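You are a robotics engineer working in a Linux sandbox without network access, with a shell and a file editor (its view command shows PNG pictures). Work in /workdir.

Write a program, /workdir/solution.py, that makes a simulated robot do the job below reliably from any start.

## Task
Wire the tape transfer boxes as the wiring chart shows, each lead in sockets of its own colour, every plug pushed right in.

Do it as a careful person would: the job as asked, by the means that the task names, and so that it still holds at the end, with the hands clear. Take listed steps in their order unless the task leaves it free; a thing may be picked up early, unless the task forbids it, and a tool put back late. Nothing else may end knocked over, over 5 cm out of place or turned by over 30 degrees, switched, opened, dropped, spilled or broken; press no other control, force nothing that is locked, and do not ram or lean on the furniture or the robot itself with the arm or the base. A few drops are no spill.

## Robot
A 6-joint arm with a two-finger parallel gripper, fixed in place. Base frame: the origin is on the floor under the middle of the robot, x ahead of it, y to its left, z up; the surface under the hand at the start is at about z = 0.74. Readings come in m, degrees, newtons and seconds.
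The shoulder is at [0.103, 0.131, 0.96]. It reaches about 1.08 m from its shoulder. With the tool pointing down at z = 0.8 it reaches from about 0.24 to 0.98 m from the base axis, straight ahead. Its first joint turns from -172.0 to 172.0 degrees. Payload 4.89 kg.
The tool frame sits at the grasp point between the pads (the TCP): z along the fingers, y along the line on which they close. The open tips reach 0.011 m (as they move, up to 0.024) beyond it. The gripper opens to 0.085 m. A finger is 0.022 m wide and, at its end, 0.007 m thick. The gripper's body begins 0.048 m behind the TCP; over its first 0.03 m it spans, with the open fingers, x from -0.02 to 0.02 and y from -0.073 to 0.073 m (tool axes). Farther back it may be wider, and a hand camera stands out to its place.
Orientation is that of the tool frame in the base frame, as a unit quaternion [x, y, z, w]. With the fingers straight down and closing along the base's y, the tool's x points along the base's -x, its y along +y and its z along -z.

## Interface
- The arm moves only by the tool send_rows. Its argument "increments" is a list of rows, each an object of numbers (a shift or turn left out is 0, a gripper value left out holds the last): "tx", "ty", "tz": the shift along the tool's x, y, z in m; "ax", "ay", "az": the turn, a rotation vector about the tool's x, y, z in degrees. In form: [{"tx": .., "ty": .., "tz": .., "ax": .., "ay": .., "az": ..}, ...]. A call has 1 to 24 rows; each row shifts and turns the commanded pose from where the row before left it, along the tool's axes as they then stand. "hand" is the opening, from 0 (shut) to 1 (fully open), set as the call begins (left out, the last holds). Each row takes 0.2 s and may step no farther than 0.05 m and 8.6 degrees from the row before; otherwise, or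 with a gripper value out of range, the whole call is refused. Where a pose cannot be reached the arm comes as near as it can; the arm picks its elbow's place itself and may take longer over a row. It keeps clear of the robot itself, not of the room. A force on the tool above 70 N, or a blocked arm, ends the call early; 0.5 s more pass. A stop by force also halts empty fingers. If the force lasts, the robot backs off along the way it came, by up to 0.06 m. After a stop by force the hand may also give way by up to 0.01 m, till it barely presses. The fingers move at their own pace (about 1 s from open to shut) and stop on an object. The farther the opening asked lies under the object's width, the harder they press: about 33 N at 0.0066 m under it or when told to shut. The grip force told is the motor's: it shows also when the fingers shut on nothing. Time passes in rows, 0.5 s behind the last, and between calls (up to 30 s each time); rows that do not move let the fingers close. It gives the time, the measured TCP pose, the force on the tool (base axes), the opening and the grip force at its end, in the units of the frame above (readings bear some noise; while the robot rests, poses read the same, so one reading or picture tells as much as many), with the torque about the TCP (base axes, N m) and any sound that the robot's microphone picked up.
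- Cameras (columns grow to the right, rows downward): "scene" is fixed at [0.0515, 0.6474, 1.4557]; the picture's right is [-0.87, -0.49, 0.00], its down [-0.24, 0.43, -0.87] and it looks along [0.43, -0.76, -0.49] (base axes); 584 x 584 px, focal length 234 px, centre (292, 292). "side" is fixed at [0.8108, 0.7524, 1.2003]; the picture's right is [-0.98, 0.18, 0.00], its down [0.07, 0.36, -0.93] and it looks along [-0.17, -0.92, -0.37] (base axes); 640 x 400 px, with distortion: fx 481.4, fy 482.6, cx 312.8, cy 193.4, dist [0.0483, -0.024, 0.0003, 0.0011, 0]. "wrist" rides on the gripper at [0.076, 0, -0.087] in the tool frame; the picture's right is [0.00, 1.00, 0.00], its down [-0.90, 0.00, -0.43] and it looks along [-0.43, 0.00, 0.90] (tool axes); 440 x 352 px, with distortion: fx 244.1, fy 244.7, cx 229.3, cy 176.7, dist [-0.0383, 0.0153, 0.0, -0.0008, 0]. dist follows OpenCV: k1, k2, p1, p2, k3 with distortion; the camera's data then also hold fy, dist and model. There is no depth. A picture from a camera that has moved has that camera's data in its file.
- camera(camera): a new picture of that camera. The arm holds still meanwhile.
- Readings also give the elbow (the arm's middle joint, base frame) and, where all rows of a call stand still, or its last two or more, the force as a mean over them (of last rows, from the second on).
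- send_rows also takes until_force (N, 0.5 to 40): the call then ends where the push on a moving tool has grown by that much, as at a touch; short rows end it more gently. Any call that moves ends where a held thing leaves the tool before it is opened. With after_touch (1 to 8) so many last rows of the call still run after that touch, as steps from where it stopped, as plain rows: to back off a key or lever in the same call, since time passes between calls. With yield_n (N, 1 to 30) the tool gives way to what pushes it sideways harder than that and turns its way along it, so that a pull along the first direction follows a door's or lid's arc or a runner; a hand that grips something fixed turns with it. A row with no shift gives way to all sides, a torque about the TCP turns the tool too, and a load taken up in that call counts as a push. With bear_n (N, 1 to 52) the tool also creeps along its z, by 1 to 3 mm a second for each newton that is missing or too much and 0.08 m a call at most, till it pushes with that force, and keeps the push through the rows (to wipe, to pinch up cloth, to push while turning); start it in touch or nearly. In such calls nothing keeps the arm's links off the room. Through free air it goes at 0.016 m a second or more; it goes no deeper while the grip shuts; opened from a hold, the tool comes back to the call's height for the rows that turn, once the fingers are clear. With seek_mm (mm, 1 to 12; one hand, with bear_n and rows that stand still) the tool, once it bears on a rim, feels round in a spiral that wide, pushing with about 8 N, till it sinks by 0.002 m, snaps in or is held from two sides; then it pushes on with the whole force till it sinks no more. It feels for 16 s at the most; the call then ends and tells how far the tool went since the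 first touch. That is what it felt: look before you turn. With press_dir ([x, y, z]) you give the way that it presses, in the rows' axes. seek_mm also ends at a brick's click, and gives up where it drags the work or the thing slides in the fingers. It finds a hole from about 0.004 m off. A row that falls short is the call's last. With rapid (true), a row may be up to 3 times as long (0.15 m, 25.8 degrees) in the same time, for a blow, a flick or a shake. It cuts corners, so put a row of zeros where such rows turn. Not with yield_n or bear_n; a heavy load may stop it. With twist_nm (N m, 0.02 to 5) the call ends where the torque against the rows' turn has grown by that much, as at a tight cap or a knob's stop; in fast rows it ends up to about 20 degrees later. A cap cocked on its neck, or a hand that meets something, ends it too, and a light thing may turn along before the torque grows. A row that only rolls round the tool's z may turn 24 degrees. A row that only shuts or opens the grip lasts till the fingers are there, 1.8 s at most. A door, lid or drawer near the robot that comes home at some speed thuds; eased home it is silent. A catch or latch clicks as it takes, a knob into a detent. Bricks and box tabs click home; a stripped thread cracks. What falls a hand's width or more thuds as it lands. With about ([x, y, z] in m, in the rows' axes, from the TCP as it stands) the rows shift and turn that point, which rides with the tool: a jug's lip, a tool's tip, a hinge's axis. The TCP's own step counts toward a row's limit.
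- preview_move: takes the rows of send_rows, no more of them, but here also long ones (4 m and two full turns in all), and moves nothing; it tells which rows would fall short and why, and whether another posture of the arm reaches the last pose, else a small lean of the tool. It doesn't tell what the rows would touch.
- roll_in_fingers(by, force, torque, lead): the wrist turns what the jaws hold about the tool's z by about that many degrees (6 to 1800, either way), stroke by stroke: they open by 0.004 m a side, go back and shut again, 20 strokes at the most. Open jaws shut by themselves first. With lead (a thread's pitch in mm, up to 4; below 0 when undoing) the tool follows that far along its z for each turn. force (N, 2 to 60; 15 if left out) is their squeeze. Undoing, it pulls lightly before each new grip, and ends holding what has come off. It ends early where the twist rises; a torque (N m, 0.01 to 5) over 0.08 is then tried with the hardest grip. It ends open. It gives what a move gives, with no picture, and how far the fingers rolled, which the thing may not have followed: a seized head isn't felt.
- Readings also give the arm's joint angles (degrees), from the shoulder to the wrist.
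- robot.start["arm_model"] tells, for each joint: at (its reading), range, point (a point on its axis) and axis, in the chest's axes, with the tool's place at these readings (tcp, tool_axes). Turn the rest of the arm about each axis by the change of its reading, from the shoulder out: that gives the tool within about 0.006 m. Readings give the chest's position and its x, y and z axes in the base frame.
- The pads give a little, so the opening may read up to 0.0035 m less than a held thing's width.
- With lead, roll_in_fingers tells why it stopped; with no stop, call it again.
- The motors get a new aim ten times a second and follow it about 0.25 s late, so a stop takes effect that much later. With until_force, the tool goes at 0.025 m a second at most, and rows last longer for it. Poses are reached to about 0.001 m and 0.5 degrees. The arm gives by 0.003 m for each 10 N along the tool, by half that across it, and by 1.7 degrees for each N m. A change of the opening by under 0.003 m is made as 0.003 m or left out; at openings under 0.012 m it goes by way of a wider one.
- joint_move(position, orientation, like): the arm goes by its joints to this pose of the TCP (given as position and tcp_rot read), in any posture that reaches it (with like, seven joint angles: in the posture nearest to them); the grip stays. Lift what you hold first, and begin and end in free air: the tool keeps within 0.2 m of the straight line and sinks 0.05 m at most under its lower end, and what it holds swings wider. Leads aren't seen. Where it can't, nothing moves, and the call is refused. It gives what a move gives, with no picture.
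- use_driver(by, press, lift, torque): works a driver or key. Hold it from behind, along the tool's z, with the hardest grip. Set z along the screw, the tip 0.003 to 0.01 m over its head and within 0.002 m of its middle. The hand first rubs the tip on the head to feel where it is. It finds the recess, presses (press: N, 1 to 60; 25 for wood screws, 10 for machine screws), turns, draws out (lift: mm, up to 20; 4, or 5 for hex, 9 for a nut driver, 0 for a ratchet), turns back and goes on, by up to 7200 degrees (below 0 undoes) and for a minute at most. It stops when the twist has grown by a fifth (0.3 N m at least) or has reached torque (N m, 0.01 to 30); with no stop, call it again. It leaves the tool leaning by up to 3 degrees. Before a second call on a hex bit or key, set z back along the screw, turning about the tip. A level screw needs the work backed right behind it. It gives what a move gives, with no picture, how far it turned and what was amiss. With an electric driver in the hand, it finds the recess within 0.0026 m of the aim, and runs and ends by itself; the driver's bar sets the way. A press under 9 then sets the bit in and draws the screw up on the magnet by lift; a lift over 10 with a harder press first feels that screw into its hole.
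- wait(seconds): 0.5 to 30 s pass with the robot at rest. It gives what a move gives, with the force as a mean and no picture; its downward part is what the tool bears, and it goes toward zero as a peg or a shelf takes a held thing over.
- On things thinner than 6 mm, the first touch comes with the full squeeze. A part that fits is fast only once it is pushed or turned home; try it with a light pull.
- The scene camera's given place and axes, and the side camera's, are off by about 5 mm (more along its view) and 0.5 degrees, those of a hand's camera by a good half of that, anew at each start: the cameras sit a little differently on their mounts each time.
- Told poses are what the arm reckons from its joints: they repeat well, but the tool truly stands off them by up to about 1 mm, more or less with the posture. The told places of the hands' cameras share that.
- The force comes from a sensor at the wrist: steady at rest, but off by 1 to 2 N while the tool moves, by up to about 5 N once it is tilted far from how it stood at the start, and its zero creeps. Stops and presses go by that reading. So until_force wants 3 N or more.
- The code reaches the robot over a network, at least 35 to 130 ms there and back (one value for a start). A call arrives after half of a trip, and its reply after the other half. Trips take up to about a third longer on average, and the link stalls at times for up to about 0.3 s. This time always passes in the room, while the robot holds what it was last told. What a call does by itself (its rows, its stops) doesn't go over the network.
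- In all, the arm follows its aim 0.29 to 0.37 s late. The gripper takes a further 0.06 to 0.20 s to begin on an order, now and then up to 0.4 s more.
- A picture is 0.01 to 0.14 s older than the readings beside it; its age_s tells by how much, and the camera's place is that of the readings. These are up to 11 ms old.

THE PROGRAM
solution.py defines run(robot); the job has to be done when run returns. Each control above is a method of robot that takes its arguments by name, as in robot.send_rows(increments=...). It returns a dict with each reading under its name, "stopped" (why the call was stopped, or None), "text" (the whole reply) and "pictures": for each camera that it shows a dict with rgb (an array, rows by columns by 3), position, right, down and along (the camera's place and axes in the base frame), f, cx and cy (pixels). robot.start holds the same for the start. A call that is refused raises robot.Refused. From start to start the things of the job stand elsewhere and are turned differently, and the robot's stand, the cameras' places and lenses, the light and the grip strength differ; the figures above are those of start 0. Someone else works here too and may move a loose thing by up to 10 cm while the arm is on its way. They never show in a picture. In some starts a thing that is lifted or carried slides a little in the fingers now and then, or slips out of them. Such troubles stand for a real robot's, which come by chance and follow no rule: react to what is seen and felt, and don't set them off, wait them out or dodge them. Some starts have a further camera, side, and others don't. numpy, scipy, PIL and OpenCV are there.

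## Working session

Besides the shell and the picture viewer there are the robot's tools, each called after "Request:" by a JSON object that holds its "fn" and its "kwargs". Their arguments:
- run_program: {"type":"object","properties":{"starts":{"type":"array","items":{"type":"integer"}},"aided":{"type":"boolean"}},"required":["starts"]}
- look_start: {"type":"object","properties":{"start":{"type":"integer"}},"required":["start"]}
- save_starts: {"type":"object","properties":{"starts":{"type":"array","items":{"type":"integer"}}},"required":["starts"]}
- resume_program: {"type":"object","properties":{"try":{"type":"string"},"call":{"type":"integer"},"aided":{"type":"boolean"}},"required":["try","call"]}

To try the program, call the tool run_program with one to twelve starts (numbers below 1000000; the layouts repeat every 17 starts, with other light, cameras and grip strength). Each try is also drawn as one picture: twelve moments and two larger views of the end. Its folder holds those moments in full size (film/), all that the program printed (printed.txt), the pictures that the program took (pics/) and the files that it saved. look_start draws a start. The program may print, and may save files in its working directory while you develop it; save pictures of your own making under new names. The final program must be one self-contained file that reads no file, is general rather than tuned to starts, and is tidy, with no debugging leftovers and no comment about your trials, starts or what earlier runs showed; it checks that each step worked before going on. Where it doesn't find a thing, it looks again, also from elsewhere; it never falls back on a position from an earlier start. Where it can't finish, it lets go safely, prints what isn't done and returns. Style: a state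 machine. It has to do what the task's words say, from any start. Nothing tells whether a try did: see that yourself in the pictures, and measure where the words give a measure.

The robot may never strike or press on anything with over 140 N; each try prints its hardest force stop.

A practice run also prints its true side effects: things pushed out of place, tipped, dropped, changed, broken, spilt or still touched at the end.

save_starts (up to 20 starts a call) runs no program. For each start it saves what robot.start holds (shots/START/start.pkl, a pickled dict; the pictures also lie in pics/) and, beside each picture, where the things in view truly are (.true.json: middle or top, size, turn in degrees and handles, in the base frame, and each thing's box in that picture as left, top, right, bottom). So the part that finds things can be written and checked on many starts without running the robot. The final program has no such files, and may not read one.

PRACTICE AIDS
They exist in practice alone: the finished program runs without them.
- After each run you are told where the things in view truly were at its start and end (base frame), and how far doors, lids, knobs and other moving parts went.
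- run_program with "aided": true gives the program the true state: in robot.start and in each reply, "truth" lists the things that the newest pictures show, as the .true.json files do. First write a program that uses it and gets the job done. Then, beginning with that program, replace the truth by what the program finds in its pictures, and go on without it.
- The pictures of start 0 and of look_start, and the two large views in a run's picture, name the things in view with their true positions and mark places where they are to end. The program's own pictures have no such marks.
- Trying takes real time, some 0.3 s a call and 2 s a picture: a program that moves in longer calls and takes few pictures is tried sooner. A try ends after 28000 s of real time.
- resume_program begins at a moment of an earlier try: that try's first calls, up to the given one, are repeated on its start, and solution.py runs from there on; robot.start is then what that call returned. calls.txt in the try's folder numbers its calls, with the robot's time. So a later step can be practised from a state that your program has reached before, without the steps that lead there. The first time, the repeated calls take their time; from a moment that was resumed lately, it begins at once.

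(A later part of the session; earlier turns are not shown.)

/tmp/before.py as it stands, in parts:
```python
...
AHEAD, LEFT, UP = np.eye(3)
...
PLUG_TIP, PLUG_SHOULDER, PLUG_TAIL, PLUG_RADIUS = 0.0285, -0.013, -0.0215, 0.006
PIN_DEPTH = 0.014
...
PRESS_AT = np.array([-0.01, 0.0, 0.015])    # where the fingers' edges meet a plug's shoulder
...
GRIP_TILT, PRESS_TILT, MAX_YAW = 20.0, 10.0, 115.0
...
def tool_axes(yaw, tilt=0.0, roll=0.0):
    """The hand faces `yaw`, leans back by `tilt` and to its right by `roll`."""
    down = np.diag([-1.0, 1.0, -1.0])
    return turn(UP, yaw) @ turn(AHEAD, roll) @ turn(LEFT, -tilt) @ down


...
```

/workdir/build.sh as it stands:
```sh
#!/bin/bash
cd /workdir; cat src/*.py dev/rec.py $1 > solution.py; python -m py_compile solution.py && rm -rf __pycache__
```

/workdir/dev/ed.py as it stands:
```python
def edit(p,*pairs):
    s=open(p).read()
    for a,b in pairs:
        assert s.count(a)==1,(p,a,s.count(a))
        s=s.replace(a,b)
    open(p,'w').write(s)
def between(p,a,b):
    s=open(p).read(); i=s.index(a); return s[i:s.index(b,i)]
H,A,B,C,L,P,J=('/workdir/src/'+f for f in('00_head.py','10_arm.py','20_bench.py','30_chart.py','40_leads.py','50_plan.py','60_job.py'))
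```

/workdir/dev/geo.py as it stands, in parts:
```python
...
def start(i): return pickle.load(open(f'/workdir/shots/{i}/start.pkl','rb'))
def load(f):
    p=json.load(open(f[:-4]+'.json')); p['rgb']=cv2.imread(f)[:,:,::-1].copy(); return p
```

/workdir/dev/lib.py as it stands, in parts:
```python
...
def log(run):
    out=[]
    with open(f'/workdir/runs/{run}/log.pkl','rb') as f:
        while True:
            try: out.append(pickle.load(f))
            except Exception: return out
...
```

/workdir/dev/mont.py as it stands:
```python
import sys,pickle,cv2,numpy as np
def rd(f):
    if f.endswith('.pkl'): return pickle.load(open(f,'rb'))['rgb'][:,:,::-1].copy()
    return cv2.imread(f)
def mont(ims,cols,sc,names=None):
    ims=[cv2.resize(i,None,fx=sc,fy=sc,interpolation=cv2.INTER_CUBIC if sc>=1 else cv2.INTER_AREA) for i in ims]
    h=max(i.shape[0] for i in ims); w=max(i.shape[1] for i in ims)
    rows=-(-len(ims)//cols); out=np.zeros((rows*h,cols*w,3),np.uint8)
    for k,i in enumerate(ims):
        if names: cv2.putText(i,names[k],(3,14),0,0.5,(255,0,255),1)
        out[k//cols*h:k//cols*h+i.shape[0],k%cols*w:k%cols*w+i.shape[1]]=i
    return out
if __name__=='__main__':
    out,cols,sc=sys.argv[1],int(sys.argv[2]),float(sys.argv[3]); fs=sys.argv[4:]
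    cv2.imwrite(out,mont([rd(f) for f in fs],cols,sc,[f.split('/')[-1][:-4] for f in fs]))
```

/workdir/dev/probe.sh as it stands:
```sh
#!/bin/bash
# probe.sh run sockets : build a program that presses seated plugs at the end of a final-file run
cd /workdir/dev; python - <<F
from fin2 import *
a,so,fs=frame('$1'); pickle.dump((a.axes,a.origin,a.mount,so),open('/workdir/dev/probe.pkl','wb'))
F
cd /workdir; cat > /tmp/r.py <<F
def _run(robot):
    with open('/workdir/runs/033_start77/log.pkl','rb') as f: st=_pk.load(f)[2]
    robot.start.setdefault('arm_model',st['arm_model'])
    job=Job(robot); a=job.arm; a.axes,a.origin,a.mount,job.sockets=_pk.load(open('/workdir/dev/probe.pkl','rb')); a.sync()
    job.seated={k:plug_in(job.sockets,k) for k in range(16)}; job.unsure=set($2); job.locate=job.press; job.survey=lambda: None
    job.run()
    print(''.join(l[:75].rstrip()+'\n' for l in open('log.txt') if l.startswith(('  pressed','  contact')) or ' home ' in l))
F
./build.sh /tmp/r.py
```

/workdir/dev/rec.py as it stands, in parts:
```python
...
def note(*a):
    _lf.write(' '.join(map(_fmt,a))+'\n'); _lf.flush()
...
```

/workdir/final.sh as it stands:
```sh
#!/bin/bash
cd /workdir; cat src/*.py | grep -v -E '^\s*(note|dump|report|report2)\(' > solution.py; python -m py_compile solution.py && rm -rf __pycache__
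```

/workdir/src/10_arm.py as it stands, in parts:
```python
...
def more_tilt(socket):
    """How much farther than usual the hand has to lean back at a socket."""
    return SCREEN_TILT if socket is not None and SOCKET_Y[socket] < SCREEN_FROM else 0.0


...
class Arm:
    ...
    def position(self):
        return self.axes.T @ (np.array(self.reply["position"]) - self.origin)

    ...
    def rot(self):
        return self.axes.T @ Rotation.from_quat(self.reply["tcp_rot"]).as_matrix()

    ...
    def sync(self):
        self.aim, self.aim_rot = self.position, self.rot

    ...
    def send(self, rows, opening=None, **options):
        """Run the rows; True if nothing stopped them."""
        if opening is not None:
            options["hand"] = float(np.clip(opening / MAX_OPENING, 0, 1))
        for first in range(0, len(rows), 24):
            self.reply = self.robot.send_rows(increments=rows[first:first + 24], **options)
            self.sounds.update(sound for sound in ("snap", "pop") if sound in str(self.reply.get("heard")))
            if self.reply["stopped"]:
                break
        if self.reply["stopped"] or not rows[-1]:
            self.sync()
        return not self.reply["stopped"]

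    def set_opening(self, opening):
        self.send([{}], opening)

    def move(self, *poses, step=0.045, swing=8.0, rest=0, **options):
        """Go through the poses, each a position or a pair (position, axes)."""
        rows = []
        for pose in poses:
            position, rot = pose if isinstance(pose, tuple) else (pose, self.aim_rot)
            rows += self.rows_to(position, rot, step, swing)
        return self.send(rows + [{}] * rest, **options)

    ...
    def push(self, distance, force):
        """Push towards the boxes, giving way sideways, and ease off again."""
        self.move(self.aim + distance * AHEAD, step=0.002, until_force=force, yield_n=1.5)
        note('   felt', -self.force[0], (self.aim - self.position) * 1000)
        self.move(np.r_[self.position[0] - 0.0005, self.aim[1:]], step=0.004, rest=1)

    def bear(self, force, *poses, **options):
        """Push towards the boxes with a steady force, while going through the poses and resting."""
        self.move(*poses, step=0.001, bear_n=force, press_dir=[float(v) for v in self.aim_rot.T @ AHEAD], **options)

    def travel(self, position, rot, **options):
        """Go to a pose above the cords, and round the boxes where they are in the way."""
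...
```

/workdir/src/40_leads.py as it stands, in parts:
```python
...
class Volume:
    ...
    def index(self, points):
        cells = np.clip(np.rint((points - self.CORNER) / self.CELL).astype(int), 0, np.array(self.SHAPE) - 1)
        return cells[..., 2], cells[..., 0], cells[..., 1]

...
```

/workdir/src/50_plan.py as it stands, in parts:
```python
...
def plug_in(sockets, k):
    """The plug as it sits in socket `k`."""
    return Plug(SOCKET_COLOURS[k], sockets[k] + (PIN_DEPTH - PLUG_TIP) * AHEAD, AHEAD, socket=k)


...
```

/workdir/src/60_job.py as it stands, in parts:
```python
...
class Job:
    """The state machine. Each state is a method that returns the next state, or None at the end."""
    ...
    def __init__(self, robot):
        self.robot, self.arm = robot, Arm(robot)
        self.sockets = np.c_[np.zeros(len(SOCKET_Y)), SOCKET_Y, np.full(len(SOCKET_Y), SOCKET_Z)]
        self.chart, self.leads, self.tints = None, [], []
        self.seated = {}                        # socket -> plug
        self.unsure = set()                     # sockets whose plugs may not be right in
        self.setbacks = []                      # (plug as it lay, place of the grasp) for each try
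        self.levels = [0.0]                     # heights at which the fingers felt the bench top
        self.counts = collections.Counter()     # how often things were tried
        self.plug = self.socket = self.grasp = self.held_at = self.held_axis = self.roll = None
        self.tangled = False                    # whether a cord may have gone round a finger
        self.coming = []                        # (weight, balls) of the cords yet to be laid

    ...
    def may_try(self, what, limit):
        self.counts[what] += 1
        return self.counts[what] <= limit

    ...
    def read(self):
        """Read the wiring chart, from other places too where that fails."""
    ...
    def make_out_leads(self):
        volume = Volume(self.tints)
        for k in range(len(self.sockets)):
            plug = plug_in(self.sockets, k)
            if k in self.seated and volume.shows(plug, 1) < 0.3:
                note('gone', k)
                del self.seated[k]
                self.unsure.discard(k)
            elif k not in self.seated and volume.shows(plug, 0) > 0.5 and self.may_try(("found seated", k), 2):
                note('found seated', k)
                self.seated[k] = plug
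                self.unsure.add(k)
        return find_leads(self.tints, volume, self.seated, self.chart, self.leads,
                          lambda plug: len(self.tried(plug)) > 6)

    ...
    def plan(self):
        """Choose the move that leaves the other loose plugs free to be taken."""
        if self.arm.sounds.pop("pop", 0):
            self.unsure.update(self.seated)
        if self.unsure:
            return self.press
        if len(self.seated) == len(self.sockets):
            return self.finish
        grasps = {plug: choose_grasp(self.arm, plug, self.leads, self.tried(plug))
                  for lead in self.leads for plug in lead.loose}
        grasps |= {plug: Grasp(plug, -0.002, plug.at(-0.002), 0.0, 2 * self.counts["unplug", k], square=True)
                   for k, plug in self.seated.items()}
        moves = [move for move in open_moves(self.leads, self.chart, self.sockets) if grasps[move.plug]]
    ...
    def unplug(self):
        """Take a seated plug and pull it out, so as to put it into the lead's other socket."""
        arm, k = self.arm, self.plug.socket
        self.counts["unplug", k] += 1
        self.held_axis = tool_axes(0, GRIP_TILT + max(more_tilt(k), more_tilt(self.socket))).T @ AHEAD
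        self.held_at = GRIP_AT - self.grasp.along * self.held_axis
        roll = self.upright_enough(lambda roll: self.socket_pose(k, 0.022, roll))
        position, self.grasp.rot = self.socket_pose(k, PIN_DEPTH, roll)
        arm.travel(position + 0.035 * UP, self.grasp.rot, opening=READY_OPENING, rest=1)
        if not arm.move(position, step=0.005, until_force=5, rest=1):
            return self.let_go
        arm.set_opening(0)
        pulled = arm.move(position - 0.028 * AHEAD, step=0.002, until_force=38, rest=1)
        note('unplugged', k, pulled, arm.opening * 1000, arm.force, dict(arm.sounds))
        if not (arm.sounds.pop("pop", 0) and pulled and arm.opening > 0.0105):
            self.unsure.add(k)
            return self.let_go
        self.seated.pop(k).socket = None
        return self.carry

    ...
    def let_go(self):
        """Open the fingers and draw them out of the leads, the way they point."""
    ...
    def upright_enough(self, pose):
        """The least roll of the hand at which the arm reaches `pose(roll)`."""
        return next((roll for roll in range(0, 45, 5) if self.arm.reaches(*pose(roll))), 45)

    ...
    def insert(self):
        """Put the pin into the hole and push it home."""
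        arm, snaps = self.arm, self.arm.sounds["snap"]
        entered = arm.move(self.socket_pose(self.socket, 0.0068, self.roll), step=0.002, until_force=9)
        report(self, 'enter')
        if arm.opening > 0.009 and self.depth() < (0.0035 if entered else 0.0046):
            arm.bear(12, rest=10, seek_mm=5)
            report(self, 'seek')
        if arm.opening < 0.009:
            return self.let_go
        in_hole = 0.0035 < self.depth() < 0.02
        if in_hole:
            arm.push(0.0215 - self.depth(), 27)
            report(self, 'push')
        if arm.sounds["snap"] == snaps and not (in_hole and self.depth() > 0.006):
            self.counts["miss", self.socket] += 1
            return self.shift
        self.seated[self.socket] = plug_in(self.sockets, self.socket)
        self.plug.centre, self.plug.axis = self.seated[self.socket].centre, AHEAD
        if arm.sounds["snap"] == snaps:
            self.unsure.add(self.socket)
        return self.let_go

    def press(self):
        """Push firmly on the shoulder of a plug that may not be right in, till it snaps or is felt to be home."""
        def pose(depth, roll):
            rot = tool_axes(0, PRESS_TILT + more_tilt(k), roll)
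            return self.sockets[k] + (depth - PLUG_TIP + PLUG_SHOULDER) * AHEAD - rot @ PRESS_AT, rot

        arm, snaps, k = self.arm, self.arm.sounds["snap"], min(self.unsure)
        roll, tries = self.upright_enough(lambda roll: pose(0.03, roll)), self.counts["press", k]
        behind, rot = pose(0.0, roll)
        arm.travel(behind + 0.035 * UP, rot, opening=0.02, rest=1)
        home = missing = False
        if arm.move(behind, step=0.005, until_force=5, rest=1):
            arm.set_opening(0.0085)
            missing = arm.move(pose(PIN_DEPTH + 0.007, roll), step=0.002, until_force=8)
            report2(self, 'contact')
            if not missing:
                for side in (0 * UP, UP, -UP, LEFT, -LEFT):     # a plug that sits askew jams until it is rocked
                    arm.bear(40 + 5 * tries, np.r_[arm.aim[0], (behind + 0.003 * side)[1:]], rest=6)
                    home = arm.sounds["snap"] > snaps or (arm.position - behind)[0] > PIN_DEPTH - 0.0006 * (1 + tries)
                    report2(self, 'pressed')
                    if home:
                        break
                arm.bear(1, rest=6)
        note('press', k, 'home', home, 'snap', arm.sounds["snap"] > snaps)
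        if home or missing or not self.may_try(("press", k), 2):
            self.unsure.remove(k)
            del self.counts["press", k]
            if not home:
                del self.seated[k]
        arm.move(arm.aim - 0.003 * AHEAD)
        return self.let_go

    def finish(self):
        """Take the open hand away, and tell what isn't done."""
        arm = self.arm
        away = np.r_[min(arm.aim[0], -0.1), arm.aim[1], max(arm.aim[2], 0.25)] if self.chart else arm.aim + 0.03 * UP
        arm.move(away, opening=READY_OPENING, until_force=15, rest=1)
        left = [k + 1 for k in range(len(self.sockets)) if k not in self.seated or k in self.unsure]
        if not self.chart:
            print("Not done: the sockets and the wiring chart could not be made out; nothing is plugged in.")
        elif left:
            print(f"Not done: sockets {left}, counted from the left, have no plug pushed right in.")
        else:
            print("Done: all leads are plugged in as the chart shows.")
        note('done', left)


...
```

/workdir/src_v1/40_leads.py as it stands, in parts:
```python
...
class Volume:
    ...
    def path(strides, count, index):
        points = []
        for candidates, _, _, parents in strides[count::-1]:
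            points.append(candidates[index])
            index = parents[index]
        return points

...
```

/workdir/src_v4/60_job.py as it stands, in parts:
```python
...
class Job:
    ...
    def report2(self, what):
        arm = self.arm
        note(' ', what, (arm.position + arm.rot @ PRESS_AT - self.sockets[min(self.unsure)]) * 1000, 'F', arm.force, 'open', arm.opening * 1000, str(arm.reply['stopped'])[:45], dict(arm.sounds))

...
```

```bash
cd /workdir && cat > /tmp/r.py <<'F'
def _run(robot):
    with open('/workdir/runs/033_start77/log.pkl','rb') as f: st=_pk.load(f)[2]
    robot.start.setdefault('arm_model',st['arm_model'])
    job=Job(robot); a=job.arm; a.axes,a.origin,a.mount,job.sockets=_pk.load(open('/workdir/dev/probe.pkl','rb')); a.sync()
    k=int(np.argmin(abs(job.sockets[:,1]-a.position[1])))
    print(k,(a.position+a.rot@PRESS_AT-job.sockets[k])*1000,a.force,a.reply.get('heard'))
F
./build.sh /tmp/r.py
```

```text
(no output)
```

Request:
{"fn": "resume_program", "kwargs": {"try": "035_start111", "call": 342}}

```text
start 111: the program ran to its end; ended at 657 s after 0 calls; force stops 0; side effects: rig yellow lead0 a is still touched; picture: runs/037_start111/film.png
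truly, at the start (base frame, m): yellow lead middle [0.874, 0.303, 0.742]; yellow plug middle [0.986, 0.242, 0.746], turned -129.0 degrees; yellow plug middle [0.956, 0.205, 0.746], turned -129.0 degrees; white lead middle [0.78, 0.168, 0.742]; white plug middle [0.845, 0.058, 0.746], turned -159.0 degrees; white plug middle [0.799, 0.041, 0.746], turned -161.0 degrees; red lead middle [0.795, 0.254, 0.743]; red plug middle [0.9, 0.172, 0.746], turned -134.0 degrees; red plug middle [0.857, 0.151, 0.746], turned -136.0 degrees; yellow lead middle [0.707, 0.078, 0.742]; yellow plug middle [0.777, -0.029, 0.746], turned -157.0 degrees; yellow plug middle [0.733, -0.047, 0.746], turned -157.0 degrees; white lead middle [0.52, -0.176, 0.742]; white plug middle [0.643, -0.209, 0.746], turned -113.0 degrees; white plug middle [0.621, -0.252, 0.746], turned -118.0 degrees; red lead middle [0.576, -0.023, 0.742]
truly, at the end (base frame, m): yellow lead middle [0.914, 0.157, 0.761]; yellow plug middle [1.059, 0.136, 0.78], turned -137.0 degrees; yellow plug middle [0.938, 0.013, 0.78], turned -135.0 degrees; white lead middle [0.866, 0.092, 0.759]; white plug middle [1.028, 0.103, 0.78], turned -134.0 degrees; white plug middle [0.863, -0.062, 0.78], turned -135.0 degrees; red lead middle [0.843, 0.074, 0.761]; red plug middle [0.997, 0.072, 0.78], turned -135.0 degrees; red plug middle [0.832, -0.093, 0.78], turned -135.0 degrees; yellow lead middle [0.742, -0.033, 0.761]; yellow plug middle [0.906, -0.018, 0.78], turned -135.0 degrees; yellow plug middle [0.726, -0.199, 0.78], turned -135.0 degrees; white lead middle [0.52, -0.176, 0.742]; white plug middle [0.642, -0.21, 0.746], turned -113.0 degrees; white plug middle [0.621, -0.252, 0.746], turned -118.0 degrees; red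 lead middle [0.668, -0.055, 0.75]
0 [-28.31   1.43   0.35] [-39.93 -11.9    7.3 ] None
```

```bash
cd /workdir && cat > /tmp/r.py <<'F'
def _run(robot):
    with open('/workdir/runs/033_start77/log.pkl','rb') as f: st=_pk.load(f)[2]
    robot.start.setdefault('arm_model',st['arm_model'])
    job=Job(robot); a=job.arm; a.axes,a.origin,a.mount,job.sockets=_pk.load(open('/workdir/dev/probe.pkl','rb')); a.sync()
    def rep(w): print(w,np.round((a.position+a.rot@PRESS_AT-job.sockets[0])*1000,1),np.round(a.force,1),a.reply.get('heard'),str(a.reply['stopped'])[:50])
    c=a.aim.copy(); c[1]-=0.0014
    for side in (UP,-UP,LEFT,-LEFT):
        a.bear(40,np.r_[a.aim[0],(c+0.003*side)[1:]],rest=6); rep(side)
        if a.sounds['snap']: return
    a.bear(1,rest=6); rep('eased')
    a.push(0.022,38); rep('push')
F
./build.sh /tmp/r.py
```

```text
(no output)
```

Request:
{"fn": "resume_program", "kwargs": {"try": "035_start111", "call": 342}}

```text
start 111: the program ran to its end; ended at 660 s after 1 calls; force stops 0; side effects: rig yellow lead0 a is still touched; picture: runs/038_start111/film.png
truly, at the start (base frame, m): yellow lead middle [0.874, 0.303, 0.742]; yellow plug middle [0.986, 0.242, 0.746], turned -129.0 degrees; yellow plug middle [0.956, 0.205, 0.746], turned -129.0 degrees; white lead middle [0.78, 0.168, 0.742]; white plug middle [0.845, 0.058, 0.746], turned -159.0 degrees; white plug middle [0.799, 0.041, 0.746], turned -161.0 degrees; red lead middle [0.795, 0.254, 0.743]; red plug middle [0.9, 0.172, 0.746], turned -134.0 degrees; red plug middle [0.857, 0.151, 0.746], turned -136.0 degrees; yellow lead middle [0.707, 0.078, 0.742]; yellow plug middle [0.777, -0.029, 0.746], turned -157.0 degrees; yellow plug middle [0.733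, -0.047, 0.746], turned -157.0 degrees; white lead middle [0.52, -0.176, 0.742]; white plug middle [0.643, -0.209, 0.746], turned -113.0 degrees; white plug middle [0.621, -0.252, 0.746], turned -118.0 degrees; red lead middle [0.576, -0.023, 0.742]
truly, at the end (base frame, m): yellow lead middle [0.915, 0.157, 0.761]; yellow plug middle [1.059, 0.135, 0.78], turned -136.0 degrees; yellow plug middle [0.938, 0.013, 0.78], turned -135.0 degrees; white lead middle [0.866, 0.092, 0.759]; white plug middle [0.863, -0.062, 0.78], turned -135.0 degrees; red lead middle [0.843, 0.074, 0.761]; red plug middle [0.997, 0.072, 0.78], turned -135.0 degrees; red plug middle [0.832, -0.093, 0.78], turned -135.0 degrees; yellow lead middle [0.742, -0.033, 0.761]; yellow plug middle [0.906, -0.018, 0.78], turned -135.0 degrees; yellow plug middle [0.726, -0.199, 0.78], turned -135.0 degrees; white lead middle [0.52, -0.176, 0.742]; white plug middle [0.642, -0.21, 0.746], turned -113.0 degrees; white plug middle [0.621, -0.252, 0.746], turned -118.0 degrees; red lead middle [0.668, -0.055, 0.75]; red plug middle [0.769, -0.156, 0.78], turned -135.0 degrees
[0. 0. 1.] [-27.2   1.    0.1] [-40.6 -10.1   2.9] snap None
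```

```bash
cd /workdir && python - <<'E'
import sys; sys.path.insert(0,'dev')
from ed import *
edit(J,
('''        self.unsure = set()                     # sockets whose plugs may not be right in
''','''        self.unsure = {}                        # socket whose plug may not be right in -> whether a snap is due
'''),
('''                self.unsure.discard(k)
''','''                self.unsure.pop(k, None)
'''),
('''                self.seated[k] = plug
                self.unsure.add(k)
''','''                self.seated[k], self.unsure[k] = plug, True
'''),
('''            self.unsure.update(self.seated)
''','''            self.unsure = dict.fromkeys(self.seated, False) | self.unsure
'''),
('''        if not (arm.sounds.pop("pop", 0) and pulled and arm.opening > 0.0105):
            self.unsure.add(k)
''','''        popped = bool(arm.sounds.pop("pop", 0))
        if not (popped and pulled and arm.opening > 0.0105):
            self.unsure[k] = popped
'''),
('''            self.unsure.add(self.socket)
''','''            self.unsure[self.socket] = True
'''))
s=open(J).read()
a=s.index('    def press(self):'); b=s.index('    def finish(self):')
s=s[:a]+'''    def press(self):
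        """Push firmly on the shoulder of a plug that may not be right in."""
        def pose(depth, roll):
            rot = tool_axes(0, PRESS_TILT + more_tilt(k), roll)
            return self.sockets[k] + (depth - PLUG_TIP + PLUG_SHOULDER) * AHEAD - rot @ PRESS_AT, rot

        arm, k = self.arm, min(self.unsure)
        roll = self.upright_enough(lambda roll: pose(0.03, roll))
        behind, rot = pose(0.0, roll)
        arm.travel(behind + 0.035 * UP, rot, opening=0.02, rest=1)
        home = missing = False
        if arm.move(behind, step=0.005, until_force=5, rest=1):
            arm.set_opening(0.0085)
            missing = arm.move(pose(PIN_DEPTH + 0.007, roll), step=0.002, until_force=8)
            report2(self, 'contact')
            home = not missing and self.rock_home(k, behind)
        note('press', k, 'home', home, 'snap', dict(arm.sounds))
        if home or missing or not self.may_try(("press", k), 2):
            del self.unsure[k], self.counts["press", k]
            if not home:
                del self.seated[k]
        arm.move(arm.aim - 0.003 * AHEAD)
        return self.let_go

    def rock_home(self, k, line):
        """Bear on the plug and rock it about the line, since it jams where it sits askew; True if it is home.

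        Where a snap is due, the depth alone will do only at the last try.
        """
        arm, snaps, tries = self.arm, self.arm.sounds["snap"], self.counts["press", k]
        for side in (0 * UP, UP, -UP, LEFT, -LEFT):
            arm.bear(40 + 5 * tries, np.r_[arm.aim[0], (line + 0.003 * side)[1:]], rest=6)
            depth = (arm.position + arm.rot @ PRESS_AT - self.sockets[k])[0] + PLUG_TIP - PLUG_SHOULDER
            snapped = arm.sounds["snap"] > snaps
            deep = depth > PIN_DEPTH - 0.0006 * (1 + tries) and (tries == 2 or not self.unsure[k])
            report2(self, 'pressed')
            if snapped or deep:
                break
        arm.bear(1, rest=6)
        if deep and self.unsure[k] and not snapped:
            print(f"The plug in socket {k + 1} sits at full depth, but was not heard to snap.")
        return snapped or deep

'''+s[b:]
open(J,'w').write(s)
edit(A,('''            if self.reply["stopped"]:
                break
''','''            if "left the tool" in str(self.reply["stopped"]):
                print("What was held slipped out of the fingers.")
            if self.reply["stopped"]:
                break
'''))
E
grep -n "unsure" src/60_job.py | cut -c1-140; sed -i 's/job.unsure=set(\$2)/job.unsure=$2/' dev/probe.sh; dev/probe.sh 035_start111 "{0:True,1:False,3:True}"
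```

```text
15:        self.unsure = {}                        # socket whose plug may not be right in -> whether a snap is due
104:                self.unsure.pop(k, None)
107:                self.seated[k], self.unsure[k] = plug, True
136:            self.unsure = dict.fromkeys(self.seated, False) | self.unsure
137:        if self.unsure:
246:            self.unsure[k] = popped
293:        return self.press if self.unsure else self.survey
309:        return self.shed if self.tangled else self.press if self.unsure else self.survey
363:            self.unsure[self.socket] = True
372:        arm, k = self.arm, min(self.unsure)
384:            del self.unsure[k], self.counts["press", k]
400:            deep = depth > PIN_DEPTH - 0.0006 * (1 + tries) and (tries == 2 or not self.unsure[k])
405:        if deep and self.unsure[k] and not snapped:
414:        left = [k + 1 for k in range(len(self.sockets)) if k not in self.seated or k in self.unsure]
```

Request:
{"fn": "resume_program", "kwargs": {"try": "035_start111", "call": 633}}

```text
start 111: the program ran to its end; ended at 1307 s after 79 calls; force stops 0; side effects: none; picture: runs/039_start111/film.png
truly, at the start (base frame, m): yellow lead middle [0.874, 0.303, 0.742]; yellow plug middle [0.986, 0.242, 0.746], turned -129.0 degrees; yellow plug middle [0.956, 0.205, 0.746], turned -129.0 degrees; white lead middle [0.78, 0.168, 0.742]; white plug middle [0.845, 0.058, 0.746], turned -159.0 degrees; white plug middle [0.799, 0.041, 0.746], turned -161.0 degrees; red lead middle [0.795, 0.254, 0.743]; red plug middle [0.9, 0.172, 0.746], turned -134.0 degrees; red plug middle [0.857, 0.151, 0.746], turned -136.0 degrees; yellow lead middle [0.707, 0.078, 0.742]; yellow plug middle [0.777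, -0.029, 0.746], turned -157.0 degrees; yellow plug middle [0.733, -0.047, 0.746], turned -157.0 degrees; white lead middle [0.52, -0.176, 0.742]; white plug middle [0.643, -0.209, 0.746], turned -113.0 degrees; white plug middle [0.621, -0.252, 0.746], turned -118.0 degrees; red lead middle [0.576, -0.023, 0.742]
truly, at the end (base frame, m): yellow lead middle [0.915, 0.157, 0.761]; yellow plug middle [1.059, 0.134, 0.78], turned -134.0 degrees; yellow plug middle [0.937, 0.013, 0.78], turned -134.0 degrees; white lead middle [0.866, 0.092, 0.759]; white plug middle [1.028, 0.103, 0.78], turned -134.0 degrees; white plug middle [0.863, -0.062, 0.78], turned -135.0 degrees; red lead middle [0.843, 0.073, 0.76]; red plug middle [0.997, 0.072, 0.78], turned -135.0 degrees; red plug middle [0.832, -0.093, 0.78], turned -135.0 degrees; yellow lead middle [0.741, -0.034, 0.759]; yellow plug middle [0.906, -0.018, 0.78], turned -135.0 degrees; yellow plug middle [0.726, -0.199, 0.78], turned -135.0 degrees; white lead middle [0.65, -0.16, 0.769]; white plug middle [0.8, -0.125, 0.78], turned -134.0 degrees; white plug middle [0.695, -0.23, 0.78], turned -135.0 degrees; red lead middle [0.628, -0.214, 0.771]
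in socket 4 sits at full depth, but was not heard to snap.
  contact [-29.24   0.25  -0.31] F [ 0.5  -1.06  0.9 ] open 8.4 stopped in
  pressed [-28.2    1.26  -0.12] F [-40.28  -9.71   5.9 ] open 8.8 None {}
  pressed [-27.19   0.91   0.33] F [-40.42  -9.85   0.8 ] open 8.4 None {}
  pressed [-27.17   0.59  -0.11] F [-40.5   -7.37   5.9 ] open 8.4 None {}
  pressed [-26.99   1.17  -0.03] F [-40.   -12.25   7.  ] open 9.7 None {}
  pressed [-26.8    0.83  -0.28] F [-39.59  -2.21   6.6 ] open 9.7 None {}
press 0 home False snap {}
  contact [-27.73   0.41   0.08] F [ 0.07 -1.48  0.4 ] open 8.8 stopped in
  pressed [-26.81   1.65  -1.07] F [-44.1  -11.98   3.5 ] open 9.9 None {}
  pressed [-27.06   1.88  -0.62] F [-4.72 -6.02  1.9 ] open 9.7 stopped in
  pressed [-26.85   2.57  -1.26] F [-44.58 -16.72  10.2 ] open 10.4 None {}
  pressed [-26.81   2.71  -1.23] F [-47.05 -19.05   9.  ] open 10.8 None {}
  pressed [-26.92   1.17  -2.  ] F [-45.31  -6.53   7.  ] open 8.4 None {}
press 0 home False snap {}
  contact [-27.97   0.67  -0.22] F [-0.56 -1.42  0.1 ] open 8 stopped in ro
  pressed [-27.05   1.48  -0.51] F [-51.52 -14.89   5.4 ] open 8.8 None {}
press 0 home True snap {}
  contact [-28.02   0.01  -0.05] F [-0.42 -0.85  0.9 ] open 8.4 stopped in
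  pressed [-27.09   1.37  -0.85] F [-40.29  -8.72   3.9 ] open 8.8 None {}
press 1 home True snap {}
  contact [-28.07   0.64  -0.42] F [ 0.07 -0.07  1.2 ] open 8.4 stopped in
  pressed [-27.15   1.13  -0.77] F [-42.27  -6.46   7.8 ] open 8.4 None {}
  pressed [-27.03   0.92  -0.59] F [-39.95  -1.86   1.3 ] open 8.4 None {}
  pressed [-27.07   0.74  -0.67] F [-40.72  -2.21   6.1 ] open 8.4 None {}
  pressed [-27.15   1.24  -0.77] F [-39.94  -7.37   6.1 ] open 8.8 None {}
  pressed [-27.23   0.11  -0.79] F [-40.24   1.68   3.8 ] open 8.4 None {}
press 3 home False snap {}
  contact [-27.86   0.6   -0.22] F [ 0.07 -0.21  0.6 ] open 9.2 stopped in
  pressed [-26.83   1.22  -1.2 ] F [-43.69  -5.61   4.5 ] open 9.7 None {}
  pressed [-27.13   0.67  -0.28] F [-44.9   -1.02  -1.1 ] open 9.2 None {}
  pressed [-27.18   0.74  -0.4 ] F [-42.99  -0.38   4.3 ] open 9.2 None {}
  pressed [-27.26   0.84  -0.61] F [-43.76  -4.41   4.3 ] open 9.2 None {}
  pressed [-27.26   0.43  -0.71] F [-45.54   2.73   5.1 ] open 9.2 None {}
press 3 home False snap {}
  contact [-28.03   0.27  -0.25] F [-0.21 -0.21  0.5 ] open 8 stopped in ro
  pressed [-27.33   0.83  -0.37] F [-49.83  -7.82   7.5 ] open 8.4 None {}
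press 3 home True snap {}
```

```bash
cd /workdir && python - <<'E'
import sys; sys.path.insert(0,'dev')
from lib import *
for n,k,o in log('039_start111'):
    if 'bear_n' in k and o['stopped']: print(k['bear_n'],o['stopped'])
E
cat > /tmp/r.py <<'F'
def _run(robot):
    with open('/workdir/runs/033_start77/log.pkl','rb') as f: st=_pk.load(f)[2]
    robot.start.setdefault('arm_model',st['arm_model'])
    job=Job(robot); a=job.arm; a.axes,a.origin,a.mount,job.sockets=_pk.load(open('/workdir/dev/probe.pkl','rb')); a.sync()
    def rep(w): print(w,np.round((a.position+a.rot@PRESS_AT-job.sockets[0])*1000,1),np.round(a.force,1),a.reply.get('heard'),str(a.reply['stopped'])[:50])
    a.bear(1,rest=6); rep('eased')
    a.move(a.aim-0.003*AHEAD); rep('back')
    job.let_go(); rep('out'); print(a.sounds)
    job.seated={0:plug_in(job.sockets,0)}; job.unsure={0:True}; job.press(); print(open('log.txt').read())
F
./build.sh /tmp/r.py
```

```text
45 stopped in row 6: the held thing left the tool; the commanded pose is now the measured one
```

Request:
{"fn": "resume_program", "kwargs": {"try": "035_start111", "call": 342}}

```text
start 111: the program ran to its end; ended at 689 s after 15 calls; force stops 0; side effects: rig yellow lead0 a is still touched; picture: runs/040_start111/film.png
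truly, at the start (base frame, m): yellow lead middle [0.874, 0.303, 0.742]; yellow plug middle [0.986, 0.242, 0.746], turned -129.0 degrees; yellow plug middle [0.956, 0.205, 0.746], turned -129.0 degrees; white lead middle [0.78, 0.168, 0.742]; white plug middle [0.845, 0.058, 0.746], turned -159.0 degrees; white plug middle [0.799, 0.041, 0.746], turned -161.0 degrees; red lead middle [0.795, 0.254, 0.743]; red plug middle [0.9, 0.172, 0.746], turned -134.0 degrees; red plug middle [0.857, 0.151, 0.746], turned -136.0 degrees; yellow lead middle [0.707, 0.078, 0.742]; yellow plug middle [0.777, -0.029, 0.746], turned -157.0 degrees; yellow plug middle [0.733, -0.047, 0.746], turned -157.0 degrees; white lead middle [0.52, -0.176, 0.742]; white plug middle [0.643, -0.209, 0.746], turned -113.0 degrees; white plug middle [0.621, -0.252, 0.746], turned -118.0 degrees; red lead middle [0.576, -0.023, 0.742]
truly, at the end (base frame, m): yellow lead middle [0.914, 0.156, 0.761]; yellow plug middle [1.059, 0.134, 0.78], turned -133.0 degrees; yellow plug middle [0.938, 0.013, 0.78], turned -135.0 degrees; white lead middle [0.866, 0.092, 0.759]; white plug middle [0.863, -0.062, 0.78], turned -135.0 degrees; red lead middle [0.843, 0.074, 0.761]; red plug middle [0.997, 0.072, 0.78], turned -135.0 degrees; red plug middle [0.832, -0.093, 0.78], turned -135.0 degrees; yellow lead middle [0.742, -0.033, 0.761]; yellow plug middle [0.906, -0.018, 0.78], turned -135.0 degrees; yellow plug middle [0.726, -0.199, 0.78], turned -135.0 degrees; white lead middle [0.52, -0.176, 0.742]; white plug middle [0.642, -0.21, 0.746], turned -113.0 degrees; white plug middle [0.621, -0.252, 0.746], turned -118.0 degrees; red lead middle [0.668, -0.055, 0.75]; red plug middle [0.769, -0.156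, 0.78], turned -135.0 degrees
eased [-29.4   0.3  -0.5] [-1.6 -0.1  3. ] snap None
back [-31.5   0.2  -1. ] [ 1.4 -0.1  0.7] None None
out [-43.6 -27.5  58.2] [ 1.4 -0.8  0.9] None None
Counter({'snap': 1})
  contact [-29.34   0.72  -0.29] F [-0.49 -1.91  1.3 ] open 8.8 stopped in row 10: the force on the tool chan {'snap': 1}
  pressed [-26.89   1.6   -0.66] F [-36.4   -7.36   4.8 ] open 9.7 None {'snap': 1}
  pressed [-26.72   1.35  -0.46] F [-39.23  -4.4   -0.5 ] open 9.7 None {'snap': 1}
  pressed [-26.69   1.26  -0.5 ] F [-40.08  -4.68   4.4 ] open 9.7 None {'snap': 1}
  pressed [-26.89   2.23  -0.76] F [-37.19  -0.93   2.7 ] open 14 None {'snap': 1}
  pressed [-27.     0.39  -1.18] F [-40.52   2.53   2.7 ] open 9.2 None {'snap': 1}
press 0 home False snap {'snap': 1}
```

```bash
cd /workdir && python - <<'E'
import sys; sys.path.insert(0,'dev')
from ed import *
s=open(J).read()
a=s.index('    def rock_home(self'); b=s.index('    def finish(self):')
s=s[:a]+'''    def rock_home(self, k, line):
        """Bear on the plug and rock it about the line, since it jams where it sits askew; True if it is home.

        It has to have snapped and to sit at full depth. At the last try, either will do.
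        """
        def latched():
            return arm.sounds["snap"] > snaps or not self.unsure[k]

        arm, snaps, tries = self.arm, self.arm.sounds["snap"], self.counts["press", k]
        for aside in ((0, 0), (0, 0.003), (0, -0.003), (-0.002, 0), (0.002, 0)):
            arm.bear(40 + 4 * tries, np.r_[arm.aim[0], line[1:] + aside], rest=6)
            depth = (arm.position + arm.rot @ PRESS_AT - self.sockets[k])[0] + PLUG_TIP - PLUG_SHOULDER
            deep = depth > PIN_DEPTH - 0.0004 * (1 + tries)
            report2(self, 'pressed')
            if deep and latched():
                break
        arm.bear(1, rest=6)
        self.unsure[k] = not latched()
        if tries == 2 and deep != latched():
            print(f"The plug in socket {k + 1} {'did not snap' if deep else 'may sit a little short'}.")
        return deep or latched() if tries == 2 else deep and latched()

'''+s[b:]
open(J,'w').write(s)
edit(A,('''            if "left the tool" in str(self.reply["stopped"]):
''','''            if "left the tool" in str(self.reply["stopped"]) and "bear_n" not in options:
'''))
E
dev/probe.sh 035_start111 "{0:True,1:False}"
```

```text
(no output)
```

Request:
{"fn": "resume_program", "kwargs": {"try": "035_start111", "call": 337}}

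```text
start 111: the program ran to its end; ended at 687 s after 20 calls; force stops 0; side effects: none; picture: runs/041_start111/film.png
truly, at the start (base frame, m): yellow lead middle [0.874, 0.303, 0.742]; yellow plug middle [0.986, 0.242, 0.746], turned -129.0 degrees; yellow plug middle [0.956, 0.205, 0.746], turned -129.0 degrees; white lead middle [0.78, 0.168, 0.742]; white plug middle [0.845, 0.058, 0.746], turned -159.0 degrees; white plug middle [0.799, 0.041, 0.746], turned -161.0 degrees; red lead middle [0.795, 0.254, 0.743]; red plug middle [0.9, 0.172, 0.746], turned -134.0 degrees; red plug middle [0.857, 0.151, 0.746], turned -136.0 degrees; yellow lead middle [0.707, 0.078, 0.742]; yellow plug middle [0.777, -0.029, 0.746], turned -157.0 degrees; yellow plug middle [0.733, -0.047, 0.746], turned -157.0 degrees; white lead middle [0.52, -0.176, 0.742]; white plug middle [0.643, -0.209, 0.746], turned -113.0 degrees; white plug middle [0.621, -0.252, 0.746], turned -118.0 degrees; red lead middle [0.576, -0.023, 0.742]
truly, at the end (base frame, m): yellow lead middle [0.914, 0.156, 0.76]; yellow plug middle [1.059, 0.134, 0.78], turned -134.0 degrees; yellow plug middle [0.938, 0.013, 0.78], turned -135.0 degrees; white lead middle [0.865, 0.091, 0.759]; white plug middle [1.028, 0.103, 0.78], turned -134.0 degrees; white plug middle [0.863, -0.062, 0.78], turned -135.0 degrees; red lead middle [0.843, 0.073, 0.76]; red plug middle [0.997, 0.072, 0.78], turned -135.0 degrees; red plug middle [0.832, -0.093, 0.78], turned -135.0 degrees; yellow lead middle [0.742, -0.033, 0.761]; yellow plug middle [0.906, -0.018, 0.78], turned -135.0 degrees; yellow plug middle [0.726, -0.199, 0.78], turned -135.0 degrees; white lead middle [0.52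, -0.176, 0.742]; white plug middle [0.642, -0.21, 0.746], turned -113.0 degrees; white plug middle [0.621, -0.252, 0.746], turned -118.0 degrees; red lead middle [0.668, -0.055, 0.75]
  contact [-29.42   0.6   -0.13] F [-0.28 -1.84  1.  ] open 8.4 stopped in
  pressed [-28.51   1.01  -0.33] F [-40.78 -11.33   5.8 ] open 8.8 None {}
  pressed [-28.48   1.1   -0.26] F [-40.78  -9.21   1.3 ] open 8.8 None {}
  pressed [-27.3    0.91  -0.17] F [-37.6   -6.31   4.7 ] open 8.4 None {'s
press 0 home True snap {'snap': 1}
  contact [-27.92   0.44   0.37] F [-1.27 -1.13  0.8 ] open 9.7 stopped in
  pressed [-27.11   1.41  -1.33] F [-39.3   -8.71   4.4 ] open 9.2 None {'s
press 1 home True snap {'snap': 1}
```

```bash
cd /workdir && python - <<'E'
import sys; sys.path.insert(0,'dev')
from ed import *
edit(J,("return deep or latched() if tries == 2 else deep and latched()","return (deep or latched()) if tries == 2 else (deep and latched())"))
E
./final.sh; awk 'length>120{print FNR": "length}' solution.py; grep -c -E "note\(|dump\(|report|pickle|open\(" solution.py; cp solution.py /tmp/final_042.py; md5sum solution.py
```

```text
0
93d52ee1be739a0eebde76d47b4a65c4  solution.py
```

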